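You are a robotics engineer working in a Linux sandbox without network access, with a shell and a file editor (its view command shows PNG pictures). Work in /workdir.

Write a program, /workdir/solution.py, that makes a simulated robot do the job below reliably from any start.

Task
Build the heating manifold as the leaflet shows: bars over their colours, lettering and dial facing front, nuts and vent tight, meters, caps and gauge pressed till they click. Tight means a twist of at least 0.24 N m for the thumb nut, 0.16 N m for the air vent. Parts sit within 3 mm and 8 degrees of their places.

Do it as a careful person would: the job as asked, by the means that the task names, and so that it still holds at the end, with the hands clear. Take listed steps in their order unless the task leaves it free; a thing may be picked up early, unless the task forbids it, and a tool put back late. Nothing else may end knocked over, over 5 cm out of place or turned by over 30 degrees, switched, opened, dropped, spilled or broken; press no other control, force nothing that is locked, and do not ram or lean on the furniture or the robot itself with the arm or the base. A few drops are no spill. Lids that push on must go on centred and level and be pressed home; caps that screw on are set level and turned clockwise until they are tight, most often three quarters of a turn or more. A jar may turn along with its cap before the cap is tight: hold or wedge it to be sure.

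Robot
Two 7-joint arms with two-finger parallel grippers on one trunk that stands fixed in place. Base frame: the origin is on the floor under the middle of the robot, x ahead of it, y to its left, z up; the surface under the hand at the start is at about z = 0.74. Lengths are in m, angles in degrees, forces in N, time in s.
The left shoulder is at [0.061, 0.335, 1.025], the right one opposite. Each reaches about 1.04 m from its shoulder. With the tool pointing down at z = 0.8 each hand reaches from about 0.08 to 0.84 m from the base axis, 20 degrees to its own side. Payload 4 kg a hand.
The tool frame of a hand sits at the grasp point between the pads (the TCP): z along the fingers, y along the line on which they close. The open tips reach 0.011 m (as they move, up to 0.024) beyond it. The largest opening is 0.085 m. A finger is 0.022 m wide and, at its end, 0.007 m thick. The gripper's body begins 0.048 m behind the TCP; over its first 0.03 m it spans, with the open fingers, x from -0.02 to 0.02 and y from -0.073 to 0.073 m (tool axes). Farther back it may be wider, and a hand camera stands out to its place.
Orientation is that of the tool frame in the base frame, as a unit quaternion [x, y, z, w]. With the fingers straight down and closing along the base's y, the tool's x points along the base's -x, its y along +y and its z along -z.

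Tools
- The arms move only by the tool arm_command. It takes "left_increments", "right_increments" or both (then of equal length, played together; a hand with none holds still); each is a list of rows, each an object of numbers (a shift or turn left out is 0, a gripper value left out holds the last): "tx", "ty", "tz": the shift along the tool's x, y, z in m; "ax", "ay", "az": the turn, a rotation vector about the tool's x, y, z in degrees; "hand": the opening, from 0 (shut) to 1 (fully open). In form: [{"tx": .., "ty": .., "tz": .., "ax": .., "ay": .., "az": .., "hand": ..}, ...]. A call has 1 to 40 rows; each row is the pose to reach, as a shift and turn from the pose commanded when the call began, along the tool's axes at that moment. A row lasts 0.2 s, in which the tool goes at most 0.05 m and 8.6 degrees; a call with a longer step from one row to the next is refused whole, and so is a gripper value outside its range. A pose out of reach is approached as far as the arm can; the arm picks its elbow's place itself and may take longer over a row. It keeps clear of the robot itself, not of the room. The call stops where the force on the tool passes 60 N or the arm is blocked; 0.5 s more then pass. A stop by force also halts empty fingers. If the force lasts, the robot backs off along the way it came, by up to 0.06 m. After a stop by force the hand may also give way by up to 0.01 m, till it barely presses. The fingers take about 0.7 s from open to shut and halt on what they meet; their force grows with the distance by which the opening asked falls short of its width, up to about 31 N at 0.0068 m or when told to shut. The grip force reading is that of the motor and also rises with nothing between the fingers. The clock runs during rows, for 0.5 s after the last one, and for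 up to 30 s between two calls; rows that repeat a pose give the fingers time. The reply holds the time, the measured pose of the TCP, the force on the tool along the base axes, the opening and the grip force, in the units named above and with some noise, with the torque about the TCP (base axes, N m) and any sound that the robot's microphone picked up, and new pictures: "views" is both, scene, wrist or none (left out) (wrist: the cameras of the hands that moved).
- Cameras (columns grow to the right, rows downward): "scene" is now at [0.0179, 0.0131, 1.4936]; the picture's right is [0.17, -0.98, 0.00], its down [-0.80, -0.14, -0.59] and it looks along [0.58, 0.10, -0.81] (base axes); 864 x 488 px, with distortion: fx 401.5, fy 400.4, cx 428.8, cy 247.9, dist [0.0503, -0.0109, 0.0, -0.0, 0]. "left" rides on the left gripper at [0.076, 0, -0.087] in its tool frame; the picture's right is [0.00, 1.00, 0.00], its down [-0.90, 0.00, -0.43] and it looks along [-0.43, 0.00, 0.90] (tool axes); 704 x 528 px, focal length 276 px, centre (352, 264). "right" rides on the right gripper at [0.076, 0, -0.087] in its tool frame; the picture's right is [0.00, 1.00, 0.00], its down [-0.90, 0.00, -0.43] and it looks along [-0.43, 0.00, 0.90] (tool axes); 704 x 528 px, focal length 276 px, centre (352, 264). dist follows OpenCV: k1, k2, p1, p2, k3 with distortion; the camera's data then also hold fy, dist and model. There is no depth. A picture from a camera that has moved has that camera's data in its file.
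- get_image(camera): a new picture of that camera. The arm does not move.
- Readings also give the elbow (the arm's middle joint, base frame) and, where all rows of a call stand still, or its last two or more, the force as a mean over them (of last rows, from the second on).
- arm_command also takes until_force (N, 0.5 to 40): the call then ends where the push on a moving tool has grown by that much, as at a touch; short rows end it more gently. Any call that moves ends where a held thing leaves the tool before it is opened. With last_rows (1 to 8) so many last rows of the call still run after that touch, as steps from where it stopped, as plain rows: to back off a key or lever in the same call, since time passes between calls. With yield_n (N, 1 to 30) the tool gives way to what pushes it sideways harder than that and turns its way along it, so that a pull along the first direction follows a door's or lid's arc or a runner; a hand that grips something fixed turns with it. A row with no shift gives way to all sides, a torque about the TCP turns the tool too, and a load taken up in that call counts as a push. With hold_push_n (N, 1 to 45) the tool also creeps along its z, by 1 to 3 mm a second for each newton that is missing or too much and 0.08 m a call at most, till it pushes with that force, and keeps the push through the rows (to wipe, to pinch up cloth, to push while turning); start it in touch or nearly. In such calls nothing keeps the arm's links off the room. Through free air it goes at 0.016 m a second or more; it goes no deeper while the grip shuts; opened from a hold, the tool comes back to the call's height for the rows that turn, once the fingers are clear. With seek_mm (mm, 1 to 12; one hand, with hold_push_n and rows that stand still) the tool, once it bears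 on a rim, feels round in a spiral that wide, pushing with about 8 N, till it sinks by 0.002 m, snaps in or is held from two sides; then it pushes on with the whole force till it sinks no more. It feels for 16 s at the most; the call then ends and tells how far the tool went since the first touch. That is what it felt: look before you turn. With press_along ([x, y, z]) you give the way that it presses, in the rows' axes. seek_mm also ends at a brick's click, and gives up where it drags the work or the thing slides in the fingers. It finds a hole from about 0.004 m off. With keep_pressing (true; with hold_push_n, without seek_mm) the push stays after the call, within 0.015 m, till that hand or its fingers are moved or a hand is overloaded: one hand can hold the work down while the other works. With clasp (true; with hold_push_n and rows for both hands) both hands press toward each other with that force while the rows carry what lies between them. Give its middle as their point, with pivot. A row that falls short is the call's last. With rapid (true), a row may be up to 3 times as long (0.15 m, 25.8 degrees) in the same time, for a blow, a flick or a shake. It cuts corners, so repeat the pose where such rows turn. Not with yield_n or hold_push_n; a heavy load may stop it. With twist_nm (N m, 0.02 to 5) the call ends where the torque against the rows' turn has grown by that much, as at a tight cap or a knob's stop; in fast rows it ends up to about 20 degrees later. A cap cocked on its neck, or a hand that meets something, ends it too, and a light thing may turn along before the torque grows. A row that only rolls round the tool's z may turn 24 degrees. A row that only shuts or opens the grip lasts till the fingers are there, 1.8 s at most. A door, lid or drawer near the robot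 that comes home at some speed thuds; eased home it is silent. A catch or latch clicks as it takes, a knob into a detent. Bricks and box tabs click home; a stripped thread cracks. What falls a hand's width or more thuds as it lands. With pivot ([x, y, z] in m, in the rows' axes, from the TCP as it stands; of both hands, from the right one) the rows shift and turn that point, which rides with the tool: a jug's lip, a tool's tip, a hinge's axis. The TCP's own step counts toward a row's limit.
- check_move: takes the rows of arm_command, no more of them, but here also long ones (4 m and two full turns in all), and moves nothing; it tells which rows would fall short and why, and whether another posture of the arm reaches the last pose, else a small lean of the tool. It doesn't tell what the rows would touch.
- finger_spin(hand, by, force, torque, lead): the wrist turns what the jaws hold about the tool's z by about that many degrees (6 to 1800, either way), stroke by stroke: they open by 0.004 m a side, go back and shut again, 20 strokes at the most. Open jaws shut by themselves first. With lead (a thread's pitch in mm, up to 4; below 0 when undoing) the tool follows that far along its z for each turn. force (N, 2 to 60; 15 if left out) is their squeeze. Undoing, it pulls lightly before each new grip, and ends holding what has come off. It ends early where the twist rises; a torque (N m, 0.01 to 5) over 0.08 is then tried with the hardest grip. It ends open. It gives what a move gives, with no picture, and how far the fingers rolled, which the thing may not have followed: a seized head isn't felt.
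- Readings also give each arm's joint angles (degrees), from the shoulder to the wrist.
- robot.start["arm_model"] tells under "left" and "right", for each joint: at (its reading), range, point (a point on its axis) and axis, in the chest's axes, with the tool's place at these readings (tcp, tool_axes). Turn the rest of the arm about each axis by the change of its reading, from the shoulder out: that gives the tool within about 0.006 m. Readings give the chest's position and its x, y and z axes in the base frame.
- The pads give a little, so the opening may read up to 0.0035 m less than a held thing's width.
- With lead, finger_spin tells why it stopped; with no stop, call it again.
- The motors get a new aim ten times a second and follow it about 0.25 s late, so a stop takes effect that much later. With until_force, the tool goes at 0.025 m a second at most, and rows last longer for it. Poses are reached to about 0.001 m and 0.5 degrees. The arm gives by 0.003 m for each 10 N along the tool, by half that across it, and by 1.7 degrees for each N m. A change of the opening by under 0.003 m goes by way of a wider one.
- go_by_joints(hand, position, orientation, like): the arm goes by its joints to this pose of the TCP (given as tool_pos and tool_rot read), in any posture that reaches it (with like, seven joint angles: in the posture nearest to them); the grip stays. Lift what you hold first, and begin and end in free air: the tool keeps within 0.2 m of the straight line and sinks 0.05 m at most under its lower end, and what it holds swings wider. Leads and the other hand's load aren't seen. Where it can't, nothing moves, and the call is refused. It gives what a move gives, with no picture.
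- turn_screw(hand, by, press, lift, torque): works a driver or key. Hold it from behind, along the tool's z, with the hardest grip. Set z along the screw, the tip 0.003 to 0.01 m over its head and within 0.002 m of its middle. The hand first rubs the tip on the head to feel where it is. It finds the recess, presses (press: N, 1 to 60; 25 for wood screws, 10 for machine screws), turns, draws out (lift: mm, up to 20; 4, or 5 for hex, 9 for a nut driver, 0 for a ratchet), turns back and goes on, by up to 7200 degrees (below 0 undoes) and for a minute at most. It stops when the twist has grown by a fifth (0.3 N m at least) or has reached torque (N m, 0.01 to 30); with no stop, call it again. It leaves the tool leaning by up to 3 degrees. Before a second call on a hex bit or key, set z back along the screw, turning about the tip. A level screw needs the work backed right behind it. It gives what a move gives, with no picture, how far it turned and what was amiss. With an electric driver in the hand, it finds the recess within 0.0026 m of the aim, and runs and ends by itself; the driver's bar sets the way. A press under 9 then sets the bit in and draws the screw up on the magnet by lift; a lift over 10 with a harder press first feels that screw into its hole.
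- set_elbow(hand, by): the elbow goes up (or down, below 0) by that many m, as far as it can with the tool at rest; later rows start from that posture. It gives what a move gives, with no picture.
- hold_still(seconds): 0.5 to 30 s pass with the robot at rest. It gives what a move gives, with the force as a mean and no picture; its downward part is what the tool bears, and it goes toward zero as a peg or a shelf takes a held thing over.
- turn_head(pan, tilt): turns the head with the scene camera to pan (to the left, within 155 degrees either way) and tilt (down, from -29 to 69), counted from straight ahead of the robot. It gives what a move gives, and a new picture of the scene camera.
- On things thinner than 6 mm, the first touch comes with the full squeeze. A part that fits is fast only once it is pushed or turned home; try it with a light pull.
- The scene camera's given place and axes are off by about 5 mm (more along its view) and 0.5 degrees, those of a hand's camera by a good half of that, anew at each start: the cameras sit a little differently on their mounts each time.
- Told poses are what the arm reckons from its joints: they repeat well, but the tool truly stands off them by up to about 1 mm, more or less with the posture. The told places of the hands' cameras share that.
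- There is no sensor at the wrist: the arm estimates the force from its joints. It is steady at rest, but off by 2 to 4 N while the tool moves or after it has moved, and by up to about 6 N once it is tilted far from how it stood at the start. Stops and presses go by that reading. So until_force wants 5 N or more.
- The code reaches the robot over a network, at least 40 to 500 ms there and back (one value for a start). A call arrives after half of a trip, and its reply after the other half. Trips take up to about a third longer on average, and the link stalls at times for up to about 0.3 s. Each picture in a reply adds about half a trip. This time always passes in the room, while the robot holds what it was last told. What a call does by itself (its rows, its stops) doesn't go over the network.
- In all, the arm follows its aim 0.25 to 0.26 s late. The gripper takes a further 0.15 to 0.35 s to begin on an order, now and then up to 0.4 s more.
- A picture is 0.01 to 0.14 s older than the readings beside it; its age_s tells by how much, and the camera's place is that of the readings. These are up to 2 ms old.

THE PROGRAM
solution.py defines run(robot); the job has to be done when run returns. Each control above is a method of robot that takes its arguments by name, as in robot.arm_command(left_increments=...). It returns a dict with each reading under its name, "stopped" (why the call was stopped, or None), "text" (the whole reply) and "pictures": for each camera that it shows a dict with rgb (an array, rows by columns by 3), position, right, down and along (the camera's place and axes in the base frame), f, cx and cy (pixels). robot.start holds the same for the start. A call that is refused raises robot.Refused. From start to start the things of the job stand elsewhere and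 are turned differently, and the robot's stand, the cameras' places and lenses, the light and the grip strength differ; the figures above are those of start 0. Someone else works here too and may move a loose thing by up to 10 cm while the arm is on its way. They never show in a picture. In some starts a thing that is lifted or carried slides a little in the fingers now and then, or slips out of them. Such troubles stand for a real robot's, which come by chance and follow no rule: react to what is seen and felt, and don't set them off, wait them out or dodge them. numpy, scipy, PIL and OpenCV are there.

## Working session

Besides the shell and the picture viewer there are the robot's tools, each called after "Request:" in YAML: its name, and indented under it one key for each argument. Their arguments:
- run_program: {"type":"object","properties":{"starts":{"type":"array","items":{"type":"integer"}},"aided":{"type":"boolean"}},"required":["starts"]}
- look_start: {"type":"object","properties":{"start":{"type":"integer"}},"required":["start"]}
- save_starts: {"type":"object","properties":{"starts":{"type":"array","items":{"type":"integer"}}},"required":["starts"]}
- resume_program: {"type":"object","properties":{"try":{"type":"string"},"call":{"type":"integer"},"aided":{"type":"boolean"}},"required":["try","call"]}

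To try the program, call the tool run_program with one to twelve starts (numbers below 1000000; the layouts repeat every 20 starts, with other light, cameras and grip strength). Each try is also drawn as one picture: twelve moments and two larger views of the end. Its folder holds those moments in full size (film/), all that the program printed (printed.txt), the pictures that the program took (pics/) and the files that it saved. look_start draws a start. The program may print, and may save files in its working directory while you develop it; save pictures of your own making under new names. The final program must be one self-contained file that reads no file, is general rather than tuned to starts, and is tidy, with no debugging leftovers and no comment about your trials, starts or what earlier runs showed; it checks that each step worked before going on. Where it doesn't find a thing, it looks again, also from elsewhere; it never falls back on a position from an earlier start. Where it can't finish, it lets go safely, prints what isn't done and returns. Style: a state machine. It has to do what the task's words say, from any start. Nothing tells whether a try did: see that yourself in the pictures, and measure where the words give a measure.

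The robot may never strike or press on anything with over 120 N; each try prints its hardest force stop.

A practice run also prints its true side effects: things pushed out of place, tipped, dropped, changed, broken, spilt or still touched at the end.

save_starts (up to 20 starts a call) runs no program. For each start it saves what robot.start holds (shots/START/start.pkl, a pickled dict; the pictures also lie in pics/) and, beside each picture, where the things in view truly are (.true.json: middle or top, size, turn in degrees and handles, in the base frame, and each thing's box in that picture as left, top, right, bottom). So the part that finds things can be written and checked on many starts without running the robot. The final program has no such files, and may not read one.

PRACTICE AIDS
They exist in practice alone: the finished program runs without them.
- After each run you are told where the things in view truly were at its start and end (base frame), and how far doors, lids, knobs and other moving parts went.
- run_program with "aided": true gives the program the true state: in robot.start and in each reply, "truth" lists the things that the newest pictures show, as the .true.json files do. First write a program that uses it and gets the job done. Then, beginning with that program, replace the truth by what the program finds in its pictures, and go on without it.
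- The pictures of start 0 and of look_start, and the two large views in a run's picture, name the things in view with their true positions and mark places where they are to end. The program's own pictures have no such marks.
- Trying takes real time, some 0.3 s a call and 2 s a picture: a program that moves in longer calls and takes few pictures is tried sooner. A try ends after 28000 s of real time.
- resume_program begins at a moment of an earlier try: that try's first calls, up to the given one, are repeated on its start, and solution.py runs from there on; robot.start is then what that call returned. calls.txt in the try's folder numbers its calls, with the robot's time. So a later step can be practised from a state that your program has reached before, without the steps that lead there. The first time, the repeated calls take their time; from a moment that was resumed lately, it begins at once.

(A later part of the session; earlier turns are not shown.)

```bash
cd /workdir; sed -n 1,330p src/g_machine.py
```

```text
# ----------------------------------------------------------------------------
# The state machine. Each state is a method that returns the next one.
# ----------------------------------------------------------------------------

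MOST_TRIES = 12          # setbacks and extra moves in one job
PITCH = 1.25             # of the threads


class Builder:
    def __init__(self, robot):
        self.robot = robot
        self.arms = [Arm(robot, side) for side in ("left", "right")]
        self.bench, self.jobs = Bench(), leaflet_jobs()
        self.arm, self.job, self.plan = self.arms[0], None, None
        self.calibrated = False
        self.held = None        # the pose of the carried part in the tool's frame
        self.inside = False     # the fingers are at a part
        self.spots = None       # where a search has yet to look
        self.clues = []         # where it begins
        self.suspect = None     # what it may have found
        self.failed = []        # arms and tool poses at which this job has met a setback
        self.tries = 0

    def run(self, state):
        while state:
            try:
                state = state()
            except Setback as setback:
                print(f"{self.job.name if self.job else 'survey'}: {setback}")
                self.tries += 1
                state = self.recover if self.tries < MOST_TRIES + 3 else self.finish

    # -- getting to know the bench

    def survey(self):
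        """Find the leaflet and the bracket with the head camera."""
        for arm in self.arms:
            self.park(arm)
        for pan, tilt in ((0, 52), (15, 45), (-15, 58)):
            picture = self.arm.call("turn_head", pan=pan, tilt=tilt)["pictures"]["scene"]
            view = View(picture, camera_place(picture), [(gripper_shape(FULL_OPENING), arm.tool) for arm in self.arms])
            sights, spots = [(view, view.clear())], dots(range(200, 1000, 6), range(-750, 750, 6), [BENCH_Z])
            for bracket in candidates(sights, BRACKET, turns(BRACKET, 5), spots, 0.65):
                for leaflet in candidates(sights, LEAFLET, [pose()], spots[spots[:, 0] > bracket[0, 3] + 80], 0.6):
                    seeds = [leaflet @ pose(0, y) for y in range(-200, 201, 25)]
                    self.bench.leaflet = best_fit([view], LEAFLET.shape, seeds, (10, 20), 16)[0]
                    self.bench.bracket.place = bracket
                    return self.calibrate
        raise Setback("the bracket or the leaflet is not in sight")

    def calibrate(self):
        """Look round with each hand, and learn from the bracket just where its camera sits."""
        bench, overviews, all_views = self.bench, [], []
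        for arm in self.arms[::-1]:
            self.use(arm)
            tools = [bench.leaflet @ tool_pose(x, arm.sign * 320, 300, 180, lean) for x, lean in ((-400, 0), (-150, -8))]
            middle = bench.bracket.place[:3, 3]
            for winding, lean, aside in ((180, -20, 20), (110, 20, 0), (50, 0, 0), (260, 15, 0)):
                tools.append(tool_pose(*middle, heading(middle - arm.shoulder) + winding, lean) @ pose(aside, 0, -185))
            views = [self.picture(tool) for tool in tools]
            nearby = candidates([(view, view.clear()) for view in views[2:]], BRACKET,
                                [bench.bracket.place @ pose(yaw=yaw) for yaw in np.arange(-6, 6.1, 1.5)],
                                dots(range(-42, 43, 3), range(-42, 43, 3), [0]), 0.6)
            if not nearby:
                raise Setback("the bracket is not where it was seen")
            terms = [(view, lambda x, view=view: inv(view.place @ pose(*x[:6])) @ nearby[0] @ pose(*x[6:]))
                     for view in views]
            x, quality = align(BRACKET.shape, terms, (3, 3, 4, 0.15, 0.15, 0.15, 10, 10, 3, 2), 20)
            if quality < 0.5:
                raise Setback(f"the {arm.side} camera could not be set true")
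            bench.bracket.place = raised(nearby[0] @ pose(*x[6:]), -x[8])
            arm.mount = arm.mount @ pose(*x[:6])
            arm.datum[2] += x[8]
            arm.read(arm.reply)
            for view in views:
                view.place = raised(view.place @ pose(*x[:6]), -x[8])
            overviews.append(views[1])
            all_views = views[2:] + all_views + views[:2]
        leaflets = candidates([(view, view.clear()) for view in overviews], LEAFLET, [bench.leaflet],
                              dots(range(-36, 37, 2), range(-20, 21, 2), [0]), 0.6)
        if leaflets:
            bench.leaflet = fit(overviews, LEAFLET.shape, leaflets[0], (5, 5), 5)[0]
        bench.find_missing(overviews)
        for view in all_views:
            bench.notice(view)
        self.calibrated = True
        return self.choose

    def search(self):
        """Look at the next spot for what is lacking."""
        bench, views = self.bench, []
        spot, winding = self.spots.pop(0)
        for view in self.views_around(spot, BENCH_Z + 160, (winding, winding - 100)):
            views.append(view)
            bench.find_missing([view])
            bench.check_rack(view, self.lacking())
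            bench.notice(view)
            if not self.lacking() & bench.astray:
                return self.choose
        if bench.bracket not in bench.missing:
            finds = [bench.find_perched(views, part, spot, 130) for part in self.lacking() & bench.astray]
            score, self.suspect = max(finds, key=lambda find: find[0])
            if score > 0.42:
                return self.examine
        return self.choose

    def examine(self):
        """Look closely and from all sides at what may be a fallen part."""
        bench, part, spot = self.bench, self.suspect.kind.part, self.suspect.middle()
        views = []
        for view in self.views_around(spot, spot[2] + max(80, part.shape.radius), (80, 180, 280)):
            views.append(view)
            bench.notice(view)
        if part in self.lacking():
            score, thing = bench.find_perched(views, part, spot, 30, [self.suspect.upright_frame()])
            if score > 0.52:
                for view in views:
                    thing = thing.right_way_round(view, [thing])
                bench.things.append(thing.perched())
            else:
                bench.mirages.append((part, spot))
        return self.choose

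    # -- one part after the other

    def choose(self):
        """Decide what comes next."""
        bench = self.bench
        self.job, self.plan = next((job for job in self.jobs if not job.done), None), None
        if not self.job or self.tries >= MOST_TRIES:
            return self.finish
        if not self.calibrated:
            return self.survey
        if not bench.missing and not self.lacking():
            self.spots, self.clues = None, []
        elif self.spots is None:
            self.spots = self.search_spots()
        if self.spots:
            return self.search
        bench.missing = [thing for thing in bench.missing if apart(thing.place, NOWHERE) < 1]
        if self.job.thing:
            return self.inspect
        taken = [job.thing for job in self.jobs]
        things = [thing for thing in bench.located() if thing.kind.part is self.job.kind and thing not in taken]
        things.sort(key=lambda thing: (not thing.kind.righting and thing.holder is not thing,
                                       apart(thing.place, self.seat_place())))
        in_the_way = [other for other in bench.loose() for thing in things
                      if apart(other.place, thing.place) < other.kind.shape.radius + thing.kind.shape.radius + 15]
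        for thing in things + in_the_way:
            self.plan = self.plan_move(thing, self.arms)
            if self.plan:
                return self.approach
        self.tries += 3
        self.spots = self.search_spots()
        raise Setback(f"no {self.job.kind.name} " + ("can be taken hold of" if things else "is in sight"))

    def approach(self):
        """Go over the part and see just where it is."""
        bench, plan, thing = self.bench, self.plan, self.plan.thing
        self.use(plan.arm)
        for extra in (0, 50):
            view = self.picture(raised(self.hover(plan), extra))
            shown = [other for other in ([] if thing.holder else bench.notice(view))
                     if other.kind.part is thing.kind.part and norm(other.middle() - thing.middle()) < 15]
            if shown:
                thing = shown[0]
                break
            if thing not in bench.things:
                return self.miss(thing)
            place = bench.match(view, thing, (3, 3, 0))
            if place is not None:
                thing.place = place
                break
        else:
            return self.miss(thing)
        if thing.kind.part is GAUGE and GAUGE in bench.astray:
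            self.look_at_dial(thing)
        self.plan = self.plan_move(thing, [self.arm])
        if not self.plan:
            raise Setback(f"the {thing.kind.name} is out of this hand's reach")
        return self.grasp if self.plan.grip.width else self.drag

    def drag(self):
        """Draw a part away from what hems it in."""
        arm, plan = self.arm, self.plan
        tool = plan.thing.place @ plan.grip.place
        self.travel(self.hover(plan))
        arm.grip(0)
        self.inside = True
        expect_free(arm.line(raised(tool, 8), 10))
        arm.line(raised(tool, -8), 2.5, until_force=6)
        arm.line(plan.goal @ inv(plan.thing.place) @ arm.tool, 3, hold_push_n=7)
        plan.thing.place, self.failed = plan.goal, []
        self.tries += 1
        self.withdraw()
        return self.choose

    def grasp(self):
        arm, plan = self.arm, self.plan
        self.enter(15)
        held = squeezed(inv(arm.tool) @ plan.thing.place, plan.grip)
        if plan.rough:
            self.bench.astray.add(plan.thing.kind.part)
            top = carry(plan.thing.place, plan.thing.kind.shape.corners)[:, 2].max()
            arm.line(self.bench.way_out(plan.thing, top, 7) @ raised(arm.tool, 1), 4, until_force=10)
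            expect_free(arm.line(raised(arm.tool, 15), 4, until_force=14))
        self.held = held
        self.bench.things.remove(plan.thing)
        expect_free(arm.line(raised(arm.tool, 22), 8))
        self.tries += bool(plan.result)
        return self.set_down if plan.result else self.carry

    def carry(self):
        """Bring the part over its seat, and see how it and the manifold lie."""
        job, plan = self.job, self.plan
        for extra, reach in ((22, 4), (50, 10)):
            view = self.picture(raised(plan.goal @ inv(self.held), job.entry + extra))
            self.follow_slide(view)
            change = self.bench.track(view, self.base(), reach, [(job.kind.shape, self.arm.tool @ self.held)])
            if change is not None:
                plan.goal = change @ plan.goal
                return self.seat
        self.miss_manifold()
        raise Setback("the manifold is not where it was")

    def seat(self):
        arm, job, plan = self.arm, self.job, self.plan
        if not self.lower(job.entry, job.short) and not (self.tries % 3 and "two sides" in str(arm.reply["stopped"])):
            expect_free(arm.line(raised(arm.tool, job.entry), 8))
            self.tries += 1
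            if self.tries % 3:
                return self.carry
            self.bench.astray.add(job.kind)
            self.miss_manifold()
            raise Setback("it does not go on")
        self.held = None
        self.set_on(Thing(job.kind, plan.goal))
        return self.press if job.clicks else self.release

    def press(self):
        """Push the part home, harder at each further try."""
        if not self.arm.clicked:
            self.arm.line(raised(self.arm.tool, -9), 1.5, until_force=min(18 + 8 * self.tries, 38))
        return self.release

    def tighten(self):
        """Run the part down with a light grip; then turn it with the hardest, past the point where the fingers slip."""
        job, swing, grip = self.job, self.plan.swing, self.plan.grip
        height = max(0.0, (job.thing.place - self.seat_place())[2, 3])
        strokes = int(np.ceil((height + 0.3) / PITCH * 180 / swing))
        job.turning, idle = True, [0.0]
        for _ in range(strokes):
            self.turn(swing, grip.opening)
            idle.append(self.turn(-swing, grip.width - 3.5, height / strokes))
        swing = min(swing, 45)
        for _ in range(5):
            self.turn(swing, grip.opening)
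            twists = sorted(self.turn(yaw, 0) for yaw in np.linspace(swing, -swing, 9)[1:])
            if np.mean(twists[-4:]) - np.median(idle) >= job.twist:
                job.fast = True
                return self.release
        raise Setback("it does not get tight")

    def release(self):
        self.withdraw()
        self.job.fast |= self.job.clicks and self.arm.clicked
        return self.inspect

    def inspect(self):
        """Look at the part on its seat. Where a doubt remains, or it isn't fast yet, the fingers go back to it."""
        job, bench = self.job, self.bench
        seen = None
        for view in self.views_of(job.thing):
            place = bench.match(view, job.thing, (2, 2, 3), (0, 7, 13))
            if place is not None:
                seen = place
                if apart(place, job.thing.place) < 2.6 and abs(place - job.thing.place)[2, 3] < 3.5:
                    job.sure = True
                    break
        else:
            if seen is not None and job.turning:
                job.thing.place, job.fast = seen, job.fast and self.tries > 2
                self.tries += 1
            elif seen is not None and not (job.fast and job.clicks) and self.tries < 6:
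                job.thing.place, job.thing = seen, None
                raise Setback("it does not sit as it should")
        if not job.fast or not job.sure:
            return self.regrip if self.tries < MOST_TRIES else self.finish
        job.done, self.tries, self.failed = True, 0, []
        return self.choose

    def regrip(self):
        """Take hold of the part where it sits: to screw it down, to try it with a light pull or to feel that it is there."""
        job = self.job
        planner = Planner(self.bench, self.arms, job.thing, self.failed)
        self.plan = planner.to_turn() if job.twist else planner.in_place()
        if not self.plan:
            raise Setback("no hand can get at it")
        job.thing.place = self.plan.goal
        self.use(self.plan.arm)
        arm = self.arm
        place = self.bench.match(self.picture(self.hover(self.plan)), job.thing, (2, 2, 0))
        if place is not None:
            job.thing.place = place
        try:
            self.enter(0)
        except Setback:
            if place is None:
                self.miss(job.thing)
                job.thing = None
            raise
        job.sure, arm.clicked = True, False
        if job.twist and not job.fast:
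            return self.tighten
        if job.clicks and not job.fast:
            self.tries += 1
            job.fast = bool(arm.line(raised(arm.tool, 4), 0.8, until_force=6)["stopped"])
            return self.release if job.fast else self.press
        return self.release

    def set_down(self):
        """Stand the part on the bench, or put it back where it came from."""
        plan = self.plan
        entry = 13 if plan.result.holder else 5
        self.follow_slide(self.picture(raised(plan.goal @ inv(self.held), entry + 20)))
        self.lower(entry, beyond=2.0 if plan.result.holder else 0.3)
        self.held = None
        self.bench.things.append(plan.result)
        self.withdraw()
        return self.choose
```

```bash
cd /workdir; sed -n 330,600p src/g_machine.py
```

```text
        return self.choose

    # -- when a step has gone wrong, and the end

    def recover(self):
        """Get the hand free, with the part put back if it still has it."""
        arm, plan, job = self.arm, self.plan, self.job
        if self.held is not None:
            arm.grip(0)
            if self.holds():
                self.failed.append((arm, plan.goal @ plan.grip.place))
                plan.goal, plan.result = plan.thing.place, plan.thing
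                return self.set_down
            held, self.held = self.held, None
            self.bench.astray.add(plan.thing.kind.part)
            if not plan.result and alike(arm.tool @ held, plan.goal, job.entry + 8, 30):
                self.set_on(Thing(job.kind, plan.goal))
                self.clues += [arm.tool[:3, 3], plan.thing.place[:3, 3]]
            else:
                self.clues += list(np.linspace(arm.tool[:3, 3], plan.thing.place[:3, 3], 3))
            self.spots, self.inside = None, False
        elif plan:
            self.failed.append((arm, plan.thing.place @ plan.grip.place))
            if self.inside and (plan.rough or plan.thing.holder is plan.thing):
                self.bench.mirages += [(plan.thing.kind.part, plan.thing.middle())] * (len(self.failed) > 2)
                self.miss(plan.thing)
        self.withdraw()
        return self.choose

    def finish(self):
        """Let go, move the hands clear and tell what isn't done."""
        try:
            if self.held is not None:
                self.arm.line(raised(self.arm.tool, BENCH_Z - self.arm.tool[2, 3]), 5, until_force=6)
                self.held = None
            if self.inside:
                self.withdraw()
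            for arm in self.arms:
                self.park(arm)
        except Setback as setback:
            print(f"The hands could not be parked: {setback}")
        undone = [job.name for job in self.jobs if not job.done]
        print("Not done: " + ", ".join(undone) if undone else "The manifold is built.")

    # -- bookkeeping

    def base(self):
        """What carries the present job's part."""
        return self.job.base.thing if self.job.base else self.bench.bracket

    def seat_place(self):
        return self.base().place @ self.job.seat

    def plan_move(self, thing, arms):
        job, planner = self.job, Planner(self.bench, arms, thing, self.failed)
        if thing.kind.part is not job.kind:
            return planner.aside()
        return planner.next_move(raised(self.seat_place(), job.thread), job.entry)

    def set_on(self, thing):
        job = self.job
        job.thing, job.fast, job.turning, job.sure = thing, not job.clicks and not job.twist, False, False
        thing.holder = self.bench.bracket
        self.bench.things.append(thing)

    def lacking(self):
        """The kinds of which fewer parts are known than the leaflet calls for."""
        wanted, known = [job.kind for job in self.jobs], [thing.kind.part for thing in self.bench.things]
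        return {kind for kind in wanted if known.count(kind) < wanted.count(kind)}

    def miss(self, thing):
        """Note that a part is not where it was."""
        bench = self.bench
        print(f"{self.job.name}: the {thing.kind.name} is not where it was")
        if thing.holder and thing.holder.kind is STAND and thing.kind not in bench.astray:
            bench.missing.append(thing.holder)
        elif thing in bench.things:
            bench.things.remove(thing)
            bench.missing += [bench.rack] * (thing.holder is bench.rack)
        bench.astray.add(thing.kind.part)
        self.tries += 1
        self.clues.insert(0, thing.place[:3, 3])
        self.spots = None
        return self.choose

    def miss_manifold(self):
        self.bench.missing.append(self.bench.bracket)
        self.clues, self.spots = [self.bench.bracket.place[:3, 3]], None

    def search_spots(self):
        """Places to look at, each with the hand's winding: the clues, then the whole bench from two sides."""
        bench = self.bench
        area = list(carry(bench.leaflet, dots((-400, -240, -100), (-500, -260, 0, 240, 460), [0])))
        if self.clues:
            area += list(carry(bench.bracket.place, dots((-60, 60), [0], [0])))
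        area.sort(key=lambda spot: norm(spot - (self.clues or [self.arm.tool[:3, 3]])[0]))
        return [(spot, 180) for spot in self.clues + area] + [(spot, 280) for spot in area]

    # -- motions

    def use(self, arm):
        for other in self.arms:
            if other is not arm or arm.twisted():
                self.park(other)
        self.arm = arm

    def park(self, arm):
        """Let an arm wait high at its own side."""
        if not arm.parked:
            self.arm, self.inside = arm, False
            self.travel(tool_pose(350, self.bench.leaflet[1, 3] + arm.sign * 400, BENCH_Z + 330, 180))
            arm.raise_elbow()
            if arm.twisted():
                arm.untwist()
            arm.parked = True

    def travel(self, target, **options):
        """Move the working arm clear of everything on the bench; a part is carried low, with room to swing."""
        arm, bench, loaded = self.arm, self.bench, self.held is not None
        load = gripper_shape(FULL_OPENING).skin
        if loaded:
            load = np.vstack([carry(pose(pitch=swing) @ self.held, self.plan.thing.kind.shape.skin) for swing in (-7, 7)])
        body = np.vstack([gripper_shape(round(arm.width)).skin, load])
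        relief = cv2.dilate(bench.relief(), cv2.getStructuringElement(cv2.MORPH_ELLIPSE, (7, 7)))
        unknown = 145 if bench.missing else 38 if self.spots or not loaded else 0
        relief = np.maximum(relief, BENCH_Z + unknown)

        def clearance(tool):
            points = carry(tool, body)
            return tool[2, 3] + (relief[tuple(cells(points).T[::-1])] - points[:, 2]).max() + 12

        depth = bench.leaflet[0, 3] - 20 - (0.7 * self.plan.thing.kind.shape.radius if loaded else 0)
        arm.travel(target, clearance, None if loaded else BENCH_Z + 140, depth, **options)

    def picture(self, target):
        self.travel(target, views="wrist")
        return self.arm.view()

    def views_around(self, spot, height, windings):
        """Pictures of a spot by the nearer hand, one for each winding."""
        self.use(self.arms[0 if spot[1] > 0 else 1])
        x, y = max(spot[0], 380), spot[1]
        outward = np.array([x, y]) - self.arm.shoulder[:2]
        for winding in windings:
            yield self.picture(tool_pose(x, y, height, heading(outward) + winding, -15 * (norm(outward) > 420)))

    def look_at_dial(self, thing):
        """Tell from the side which way a gauge that has been astray faces."""
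        tools = [tool_pose(*thing.middle() + [0, 0, 70], yaw_of(thing.place) + side, 10) for side in (90, -90)]
        seen = thing.right_way_round(self.picture(min(tools, key=lambda tool: abs(self.arm.winding(tool) - 180))), [thing])
        thing.kind, thing.place = seen.kind, seen.place

    def views_of(self, thing):
        """Pictures of a part on the manifold: the last one taken, if any, then two from other sides."""
        if self.arm.side in self.arm.reply.get("pictures", {}):
            yield self.arm.view()
        self.use(self.arms[0 if thing.place[1, 3] > 0 else 1])
        for winding in (110, 250):
            yaw = heading(thing.place[:3, 3] - self.arm.shoulder) + winding
            view = self.picture(tool_pose(*thing.place[:3, 3] + [0, 0, 90], yaw))
            if self.bench.track(view, self.base(), 10) is None:
                self.miss_manifold()
                raise Setback("the manifold is not where it was")
            yield view

    @staticmethod
    def hover(plan):
        return plan.thing.place @ plan.grip.place @ pose(z=-reach_in(plan.thing.kind, plan.grip) - 20)

    def enter(self, rise):
        """Put the fingers round the part and close them, in a pose from which the hand can still rise."""
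        arm, plan = self.arm, self.plan
        thing, grip = plan.thing, plan.grip
        higher = raised(thing.place @ grip.place, rise)
        tool = raised(arm.within_reach(higher, (higher @ grip.pinch())[:3, 3])[0], -rise)
        if apart(arm.tool, self.hover(plan)) > 15 or not alike(arm.tool, self.hover(plan), 80, 12):
            self.travel(self.hover(plan))
        arm.grip(grip.opening)
        self.inside = True
        expect_free(arm.line(tool @ pose(z=-reach_in(thing.kind, grip)), 20))
        arm.line(tool, 5, until_force=12)
        if not alike(arm.tool, tool, 3.5, 5):
            raise Setback("the fingers met something")
        arm.grip(0)
        self.check_hold()

    def holds(self):
        width = self.plan.grip.width
        return abs(self.arm.width - width) < (max(width - 6, 4) if self.plan.rough else 4)

    def check_hold(self):
        if not self.holds():
            raise Setback(f"the fingers are {self.arm.width:.0f} mm apart, and not on the part")

    def follow_slide(self, view):
        """See how far the part has slid in the fingers."""
        self.check_hold()
        pinch = self.plan.grip.pinch()
        shape = self.plan.thing.kind.shape.moved(inv(pinch) @ self.held)
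        start = self.arm.tool @ pinch
        spread = (2, 0.4, 2, 0, 2.5)
        seeds = [raised(start, -drop) for drop in (0, 5, 10, 15)] + [start @ pose(x) for x in (-6, 6)]
        fits = [fit([view], shape, seed, spread, 4) for seed in seeds]
        place, quality = max(fits, key=lambda result: result[1] + 0.08 * (result is fits[0]))
        if place is not fits[0][0]:
            place, quality = fit([view], shape, place, spread, 4)
        slide = inv(start) @ place
        if quality > 0.4 and (abs(slide[0, 3]) > 1.6 or abs(slide[2, 3]) > 2 or tilt_of(slide) > 3.5):
            self.held = pinch @ slide @ inv(pinch) @ self.held

    def lower(self, entry, short=4.5, beyond=2.0):
        """Let the part down to its goal, feeling for the way in if it meets a rim; tells whether it got there."""
        arm, goal = self.arm, self.plan.goal
        arm.clicked = False
        above, below = raised(goal, entry + 3), raised(goal, -beyond)
        expect_free(arm.line(above @ inv(self.held), 10, above[:3, 3]))
        arm.line(below @ inv(self.held), 2.5, goal[:3, 3], until_force=8)
        self.check_hold()
        if not arm.clicked and (arm.tool @ self.held - goal)[2, 3] > short and entry > 5:
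            arm.follow([arm.tool] * 5, hold_push_n=12, seek_mm=4, press_along=(-arm.tool[2, :3]).tolist(), views="wrist")
            self.follow_slide(arm.view())
        return arm.clicked or (arm.tool @ self.held - goal)[2, 3] < short + 1

    def turn(self, yaw, opening, sink=0.0):
        """Set the fingers, swing the hand round the part's axis to this yaw and tell the twist that it meets there.

        The motion is taken from where the hand stands: a part that bends it aside must not be steered against.
        """
        arm, grip, thing = self.arm, self.plan.grip, self.job.thing
        here = wrap(yaw_of(inv(thing.place) @ arm.tool @ inv(grip.place)))
        tools = [thing.place @ pose(z=-share * sink, yaw=here + share * (yaw - here)) @ grip.place
                 for share in np.linspace(0, 1, int(abs(yaw - here) / (8 if opening else 4)) + 2)]
        tools = [arm.within_reach(tool, (tool @ grip.pinch())[:3, 3])[0] for tool in tools]
        expect_free(arm.follow([arm.tool @ inv(tools[0]) @ tool for tool in tools], opening))
        thing.place = raised(thing.place, -sink)
        if opening < grip.width:
            self.check_hold()
        return arm.reply[arm.side + "_ft_torque"][2]

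    def withdraw(self):
        """Let go, back out along the fingers, rise clear of everything and open wide for a picture."""
        arm, plan = self.arm, self.plan
        if self.inside:
            arm.grip(max(plan.grip.opening, arm.width))
            arm.line(arm.tool @ pose(z=-reach_in(plan.thing.kind, plan.grip)), 8)
            self.inside = False
        self.travel(raised(arm.tool, 15))
        arm.grip(FULL_OPENING, views="wrist")


def run(robot):
    builder = Builder(robot)
    builder.run(builder.choose)
```

```bash
cd /workdir; cat src/d_bench.py
```

```text
# ----------------------------------------------------------------------------
# What stands on the bench
# ----------------------------------------------------------------------------

CELL = 5                 # of the height map
NOWHERE = pose(2000)     # stands for the pose of what has not been seen yet


@dataclass(eq=False)
class Thing:
    kind: Kind
    place: np.ndarray
    holder: "Thing" = None          # the bracket, rack or stand with which it goes; itself if it lies on one by chance

    def root(self):
        return self.holder or self

    def perched(self):
        self.holder = self
        return self

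    def middle(self):
        return (self.place @ self.kind.shape.middle)[:3, 3]

    def upright_frame(self):
        return self.place @ self.kind.rest

    def footprint(self):
        return cv2.convexHull(np.float32(carry(self.place, self.kind.shape.corners)[:, :2]))

    def overlaps(self, other):
        return cv2.intersectConvexConvex(self.footprint(), other.footprint())[0] > 100

    def right_way_round(self, view, known):
        """This thing or its twin, as the picture tells, or else as it was known to be."""
        if not self.kind.twin:
            return self
        twin = Thing(self.kind.twin[0], self.place @ self.kind.twin[1])
        return max((self, twin), key=lambda thing: sense(view, thing.kind, thing.place) + 0.4 * any(
            old.kind is thing.kind and alike(old.place, thing.place, 15, 90 if old.kind.repeat else 180) for old in known))

    def blends(self, other, view):
        """Whether the two cover much the same part of a picture."""
        hulls = [cv2.convexHull(np.float32(view.project(carry(thing.place, thing.kind.shape.corners))))
                 for thing in (self, other)]
        return cv2.intersectConvexConvex(*hulls)[0] > 0.5 * min(map(cv2.contourArea, hulls))


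def turns(kind, step):
    return [pose(yaw=yaw) for yaw in np.arange(0, kind.repeat or 1, step)]


def spun(kind, place):
    """The pose changed about the thing's middle in the ways that its colours may not tell apart."""
    middle = pose(*kind.paint[0][1].mean(0)[:2])
    span = norm(carry(inv(middle), kind.shape.corners)[:, :2], axis=1).max()
    step = 180 if kind.part is STRAP else min(20, 500 / span)
    return [place @ middle @ turn @ inv(middle) for turn in turns(kind, step)]


def fit_part(views, kind, place, spread, blockers):
    """A part's best fit. A strap is also tried farther along itself, since its long edges match anywhere."""
    best = fit(views, kind.shape, place, spread, 4, blockers)
    if kind.part is STRAP:
        best = best_fit(views, kind.shape, [best[0] @ pose(x) for x in (0, -6, 6)], spread, 4, blockers)
    return best


def resting(part, place):
    """A part at any pose, as the kind whose way of resting is nearest to that."""
    if part is COLLAR and tilt_of(place) > 90:
        place = place @ pose(z=part.shape.corners[:, 2].max(), pitch=180)
    spins = [pose(yaw=yaw) for yaw in range(0, 360, part.repeat if part.repeat > 60 else 15)]
    things = [Thing(part, place)] + [Thing(kind, place @ spin @ inv(kind.rest))
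                                     for kind in FALLEN if kind.part is part for spin in spins]
    return min(things, key=lambda thing: round(tilt_of(thing.place)))


def cells(points):
    """Column and row of each point in the height map."""
    return np.int32(np.clip(np.rint(points[:, :2] / CELL) + [0, 200], 0, [239, 399]))


class Bench:
    def __init__(self):
        self.leaflet, self.bracket, self.rack = NOWHERE, Thing(BRACKET, NOWHERE), Thing(RACK, NOWHERE)
        bars = [Thing(kind, raised(NOWHERE, STAND_Z), Thing(STAND, NOWHERE)) for kind in BARS]
        self.things = [self.bracket, self.rack, *bars, *(bar.holder for bar in bars),
                       *(Thing(kind, NOWHERE @ slot, self.rack) for kind, slot in RACKED)]
        self.missing = [self.rack, *(bar.holder for bar in bars)]   # holders that have to be found
        self.astray = set()                                         # parts that may have fallen over
        self.mirages = []                                           # parts that seemed to be at a spot but were not

    def located(self):
        return [thing for thing in self.things if thing.root() not in self.missing]

    def shapes(self, *without):
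        return [(thing.kind.shape, thing.place) for thing in self.located() if thing not in without]

    def loose(self):
        return [thing for thing in self.things if thing.kind.grips and not thing.holder]

    def shift(self, thing, place):
        """Note a thing's new pose; all that goes with it follows. Returns the change."""
        change = place @ inv(thing.place)
        for other in self.things:
            if other.root() is thing.root():
                other.place = change @ other.place
        return change

    # -- room

    def floor(self, step):
        """Spots of the bench that the leaflet, the boxes and the walls leave free."""
        spots = dots(range(-660, 76, step), range(-620, 612, step), [0])
        return carry(self.leaflet, spots[(spots[:, 0] < -8) | (abs(spots[:, 1]) > 218)])

    def relief(self, *without):
        """A map of how high things reach."""
        heights = np.full((400, 240), BENCH_Z, np.float32)
        solids = [carry(place, prism.corners) for shape, place in self.shapes(*without) + [(LEAFLET_STEPS, self.leaflet)]
                  for prism in shape.prisms]
        for corners in sorted(solids, key=lambda corners: corners[:, 2].max()):
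            cv2.fillConvexPoly(heights, cv2.convexHull(cells(corners)), float(corners[:, 2].max()))
        return heights

    def free_spots(self, thing):
        """Places with room around them; first those that are nearest to both arms."""
        room = CELL * cv2.distanceTransform(np.uint8(self.relief(thing) <= BENCH_Z), cv2.DIST_L2, 5)
        spots = dots(range(350, 700, 10), range(-420, 421, 10), [BENCH_Z])
        room = room[tuple(cells(spots).T[::-1])] - norm(thing.kind.shape.corners[:, :2], axis=1).max()
        cost = norm(abs(spots[:, :2]) + [-60, 335], axis=1) + 5 * np.maximum(70 - room, 0)
        chosen = []
        for spot in spots[room > 8][np.argsort(cost[room > 8])]:
            if len(chosen) < 10 and all(norm(spot - other) > 80 for other in chosen):
                chosen.append(spot)
        return chosen

    def way_out(self, thing, level, enough):
        """The short shift that gives a thing the most room, or enough, from all that is higher than `level`."""
        room = CELL * cv2.distanceTransform(np.uint8(self.relief(thing) < level), cv2.DIST_L2, 5)
        outline = carry(thing.place, thing.kind.shape.skin)
        shifts = np.vstack([np.c_[circle(distance), np.zeros(24)] for distance in (0, 8, 15, 25, 40)])
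        scores = [min(room[tuple(cells(outline + shift).T[::-1])].min(), enough) - 0.1 * norm(shift) for shift in shifts]
        return pose(*shifts[np.argmax(scores)])

    def gaps(self, shape, place, *without):
        """How far the hand's shape at this pose stays from each thing near it."""
        gaps = [LEAFLET.shape.gap(carry(inv(self.leaflet) @ place, shape.skin)).min()]
        extent = norm(shape.corners @ place[:2, :3].T, axis=1).max()
        for other, where in self.shapes(*without):
            if apart(place, where) < other.radius + extent:
                relative = inv(where) @ place
                gaps.append(min(other.gap(carry(relative, shape.skin)).min(),
                                shape.gap(carry(inv(relative), other.skin)).min()))
        return np.array(gaps)

    # -- finding things

    def clear(self, view, *without):
        """The pixels that no known thing but these covers."""
        return view.clear(self.shapes(*without) + [(Shape(LEAFLET.shape.drawn), self.leaflet)])

    def find_missing(self, views):
        """Look for the missing holders, each as a whole with what it holds."""
        for root in list(self.missing):
            group = [(thing.kind, inv(root.place) @ thing.place) for thing in self.things if thing.root() is root]
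            shape = sum((kind.shape.moved(place) for kind, place in group[1:]), group[0][0].shape.moved(group[0][1]))
            paint = [(colour, carry(place, points)) for kind, place in group if kind.shape.radius > 100
                     for colour, points in kind.paint]
            whole = Kind("whole", shape, paint, 360 if root is self.bracket else 180)
            sights = [(view, self.clear(view, *self.loose())) for view in views]
            fits = [best_fit([min(views, key=lambda view: apart(view.place, place))], shape,
                             [place, place @ pose(yaw=180)], (6, 6, 0, 3), 12, self.shapes(*self.loose()))
                    for place in [root.place, *candidates(sights, whole, turns(whole, 5), self.floor(7), 0.55)[:3]]]
            place, quality = max(fits, key=lambda result: result[1])
            if quality > 0.55:
                self.shift(root, place)
                self.missing.remove(root)

    def track(self, view, thing, reach, blockers=()):
        """Fit a large thing to a picture, within `reach` of its known pose; returns the change, or None."""
        place, quality = fit([view], thing.kind.shape, thing.place, (reach / 2, reach / 2, 1, reach / 8), reach,
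                             self.shapes(thing) + list(blockers))
        return self.shift(thing, place) if quality > 0.38 else None

    def match(self, view, thing, spread, heights=(0,)):
        """Where a picture shows a part near its known pose, or that much higher; None if it doesn't."""
        kind, (colour, points) = thing.kind, thing.kind.paint[0]
        best, least = None, 0.3 if thing.holder else 0.45
        for height, yaw in itertools.product(heights, (0, 20, -20) if kind.repeat == 60 else (0,)):
            place, quality = fit([view], kind.shape, thing.place @ pose(z=height, yaw=yaw),
                                 (*spread, 6 * bool(kind.repeat)), 4, self.shapes(thing))
            score = quality * colour_share([(view, view.clear())], colour, carry(place, points)) - 0.08 * bool(height)
            if score > least:
                best, least = place, score
        return best

    def check_rack(self, view, kinds):
        """Look whether parts of these kinds stand in their holes."""
        for kind, slot in RACKED:
            thing = Thing(kind, self.rack.place @ slot, self.rack)
            vacant = all(apart(thing.place, other.place) > 15 for other in self.things)
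            if kind in kinds and vacant and self.match(view, thing, (2, 2, 0)) is not None:
                self.things.append(thing)

    def guesses(self, view, clear):
        """Kinds and poses that the colours of a picture suggest. Fallen parts are only told from nearby."""
        spots = self.floor(3)
        busy = cv2.dilate(np.uint8(clear & ~view.colours["bench"]), np.ones((5, 5)))
        spots = spots[view.read(busy, view.project(spots + [0, 0, 12])) > 0]
        distances = norm(spots - view.place[:3, 3], axis=1)
        for kind in (*SCATTERED, *(kind for kind in (METER, VENT, GAUGE, *FALLEN) if kind.part in self.astray)):
            near = distances < (520 if kind in SCATTERED else min(420, 1.7 * (view.place[2, 3] - BENCH_Z)))
            rests = turns(kind, 4 if kind.part is STRAP else 12 if kind.repeat > 60 else 60)
            for place in candidates([(view, clear)], kind, rests, spots[near], 0.55):
                yield from ((kind, seed) for seed in spun(kind, place))

    def notice(self, view):
        """Bring the loose parts up to date with a picture; returns those that it shows."""
        known, clear = self.shapes(*self.loose()), self.clear(view, *self.loose())
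        for thing in self.loose():
            if colour_share([(view, clear)], "bench", carry(thing.place, thing.kind.paint[0][1])) > 0.7:
                self.things.remove(thing)
        loose, found = self.loose(), []
        for kind, place in [(old.kind, old.place) for old in loose] + [*self.guesses(view, clear)]:
            whole = view.sees(carry(inv(view.place) @ place, kind.shape.skin[::3]))[1].mean() > 0.8
            if whole and stands_out(view, clear, kind, place) > 0.5:
                place, quality = fit_part([view], kind, place, (3, 3, 0, 10 * bool(kind.repeat)), known)
                distinct = stands_out(view, clear, kind, place)
                least = 0.6 if kind.part is STRAP and STRAP in self.astray else 0.7
                if quality > 0.5 and distinct > least and quality + distinct > least + 0.7:
                    thing = Thing(kind, place).right_way_round(view, loose)
                    familiar = any(old.kind is thing.kind and apart(old.place, place) < 5 for old in loose)
                    found.append((quality + distinct + 0.1 * sense(view, thing.kind, thing.place) + 0.05 * familiar, thing))
        fresh = []
        for _, thing in sorted(found, key=lambda entry: -entry[0]):
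            rivals = fresh + [old for old in loose if thing.kind.righting and old.kind.part is not thing.kind.part]
            if not any(thing.overlaps(other) or thing.blends(other, view) for other in rivals):
                fresh.append(thing)
        self.things = [old for old in self.things if old not in loose or not any(map(old.overlaps, fresh))] + fresh
        return fresh

    def find_perched(self, views, part, around, reach, hints=()):
        """Look in several pictures for a part that lies anyhow, as on something or against it.

        Returns how well the likeliest pose matches (0 to 1) and the thing at that pose, or None.
        """
        known, best = self.shapes(), (0.0, None)
        solids = known + [(LEAFLET.shape, self.leaflet)]
        scans = [Scan(view, solids) for view in views]
        spots = np.random.default_rng(0).uniform((-reach, -reach, 0), (reach, reach, 1), (1000 * reach, 3)) + [*around[:2], 0]
        tops = cv2.dilate(self.relief(), np.ones((9, 9)))[tuple(cells(spots).T[::-1])] + 35
        spots[:, 2] = BENCH_Z + 8 + spots[:, 2] * (tops - BENCH_Z - 8)
        flips = [part.shape.middle @ flip @ inv(part.shape.middle) for flip in (pose(), pose(pitch=180), pose(yaw=180))]
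        for seed, flip in itertools.product([*hints, *hunt(scans, part, spots)], flips[:2 + (part.repeat == 360)]):
            place, quality = fit_part(views, part, seed @ flip, (3, 3, 3, 10 * bool(part.repeat), 10, 10), known)
            seen, hits = np.array([scan.colours(part, place[None])[:, 0] for scan in scans]).T
            skin, thing = carry(place, part.shape.skin), resting(part, place)
            gap = min(skin[:, 2].min() - BENCH_Z, *(shape.gap(carry(inv(where), skin)).min() for shape, where in solids))
            score = quality * hits.sum() / max(seen.sum(), 0.5) * (1.3 if part in BARS else 1)
            new = all(kind is not part or norm(thing.middle() - spot) > 10 for kind, spot in self.mirages)
            if score > best[0] and np.sort(seen)[-2] > 0.2 and -7 < gap < 6 and new:
                best = score, thing
        return best
```

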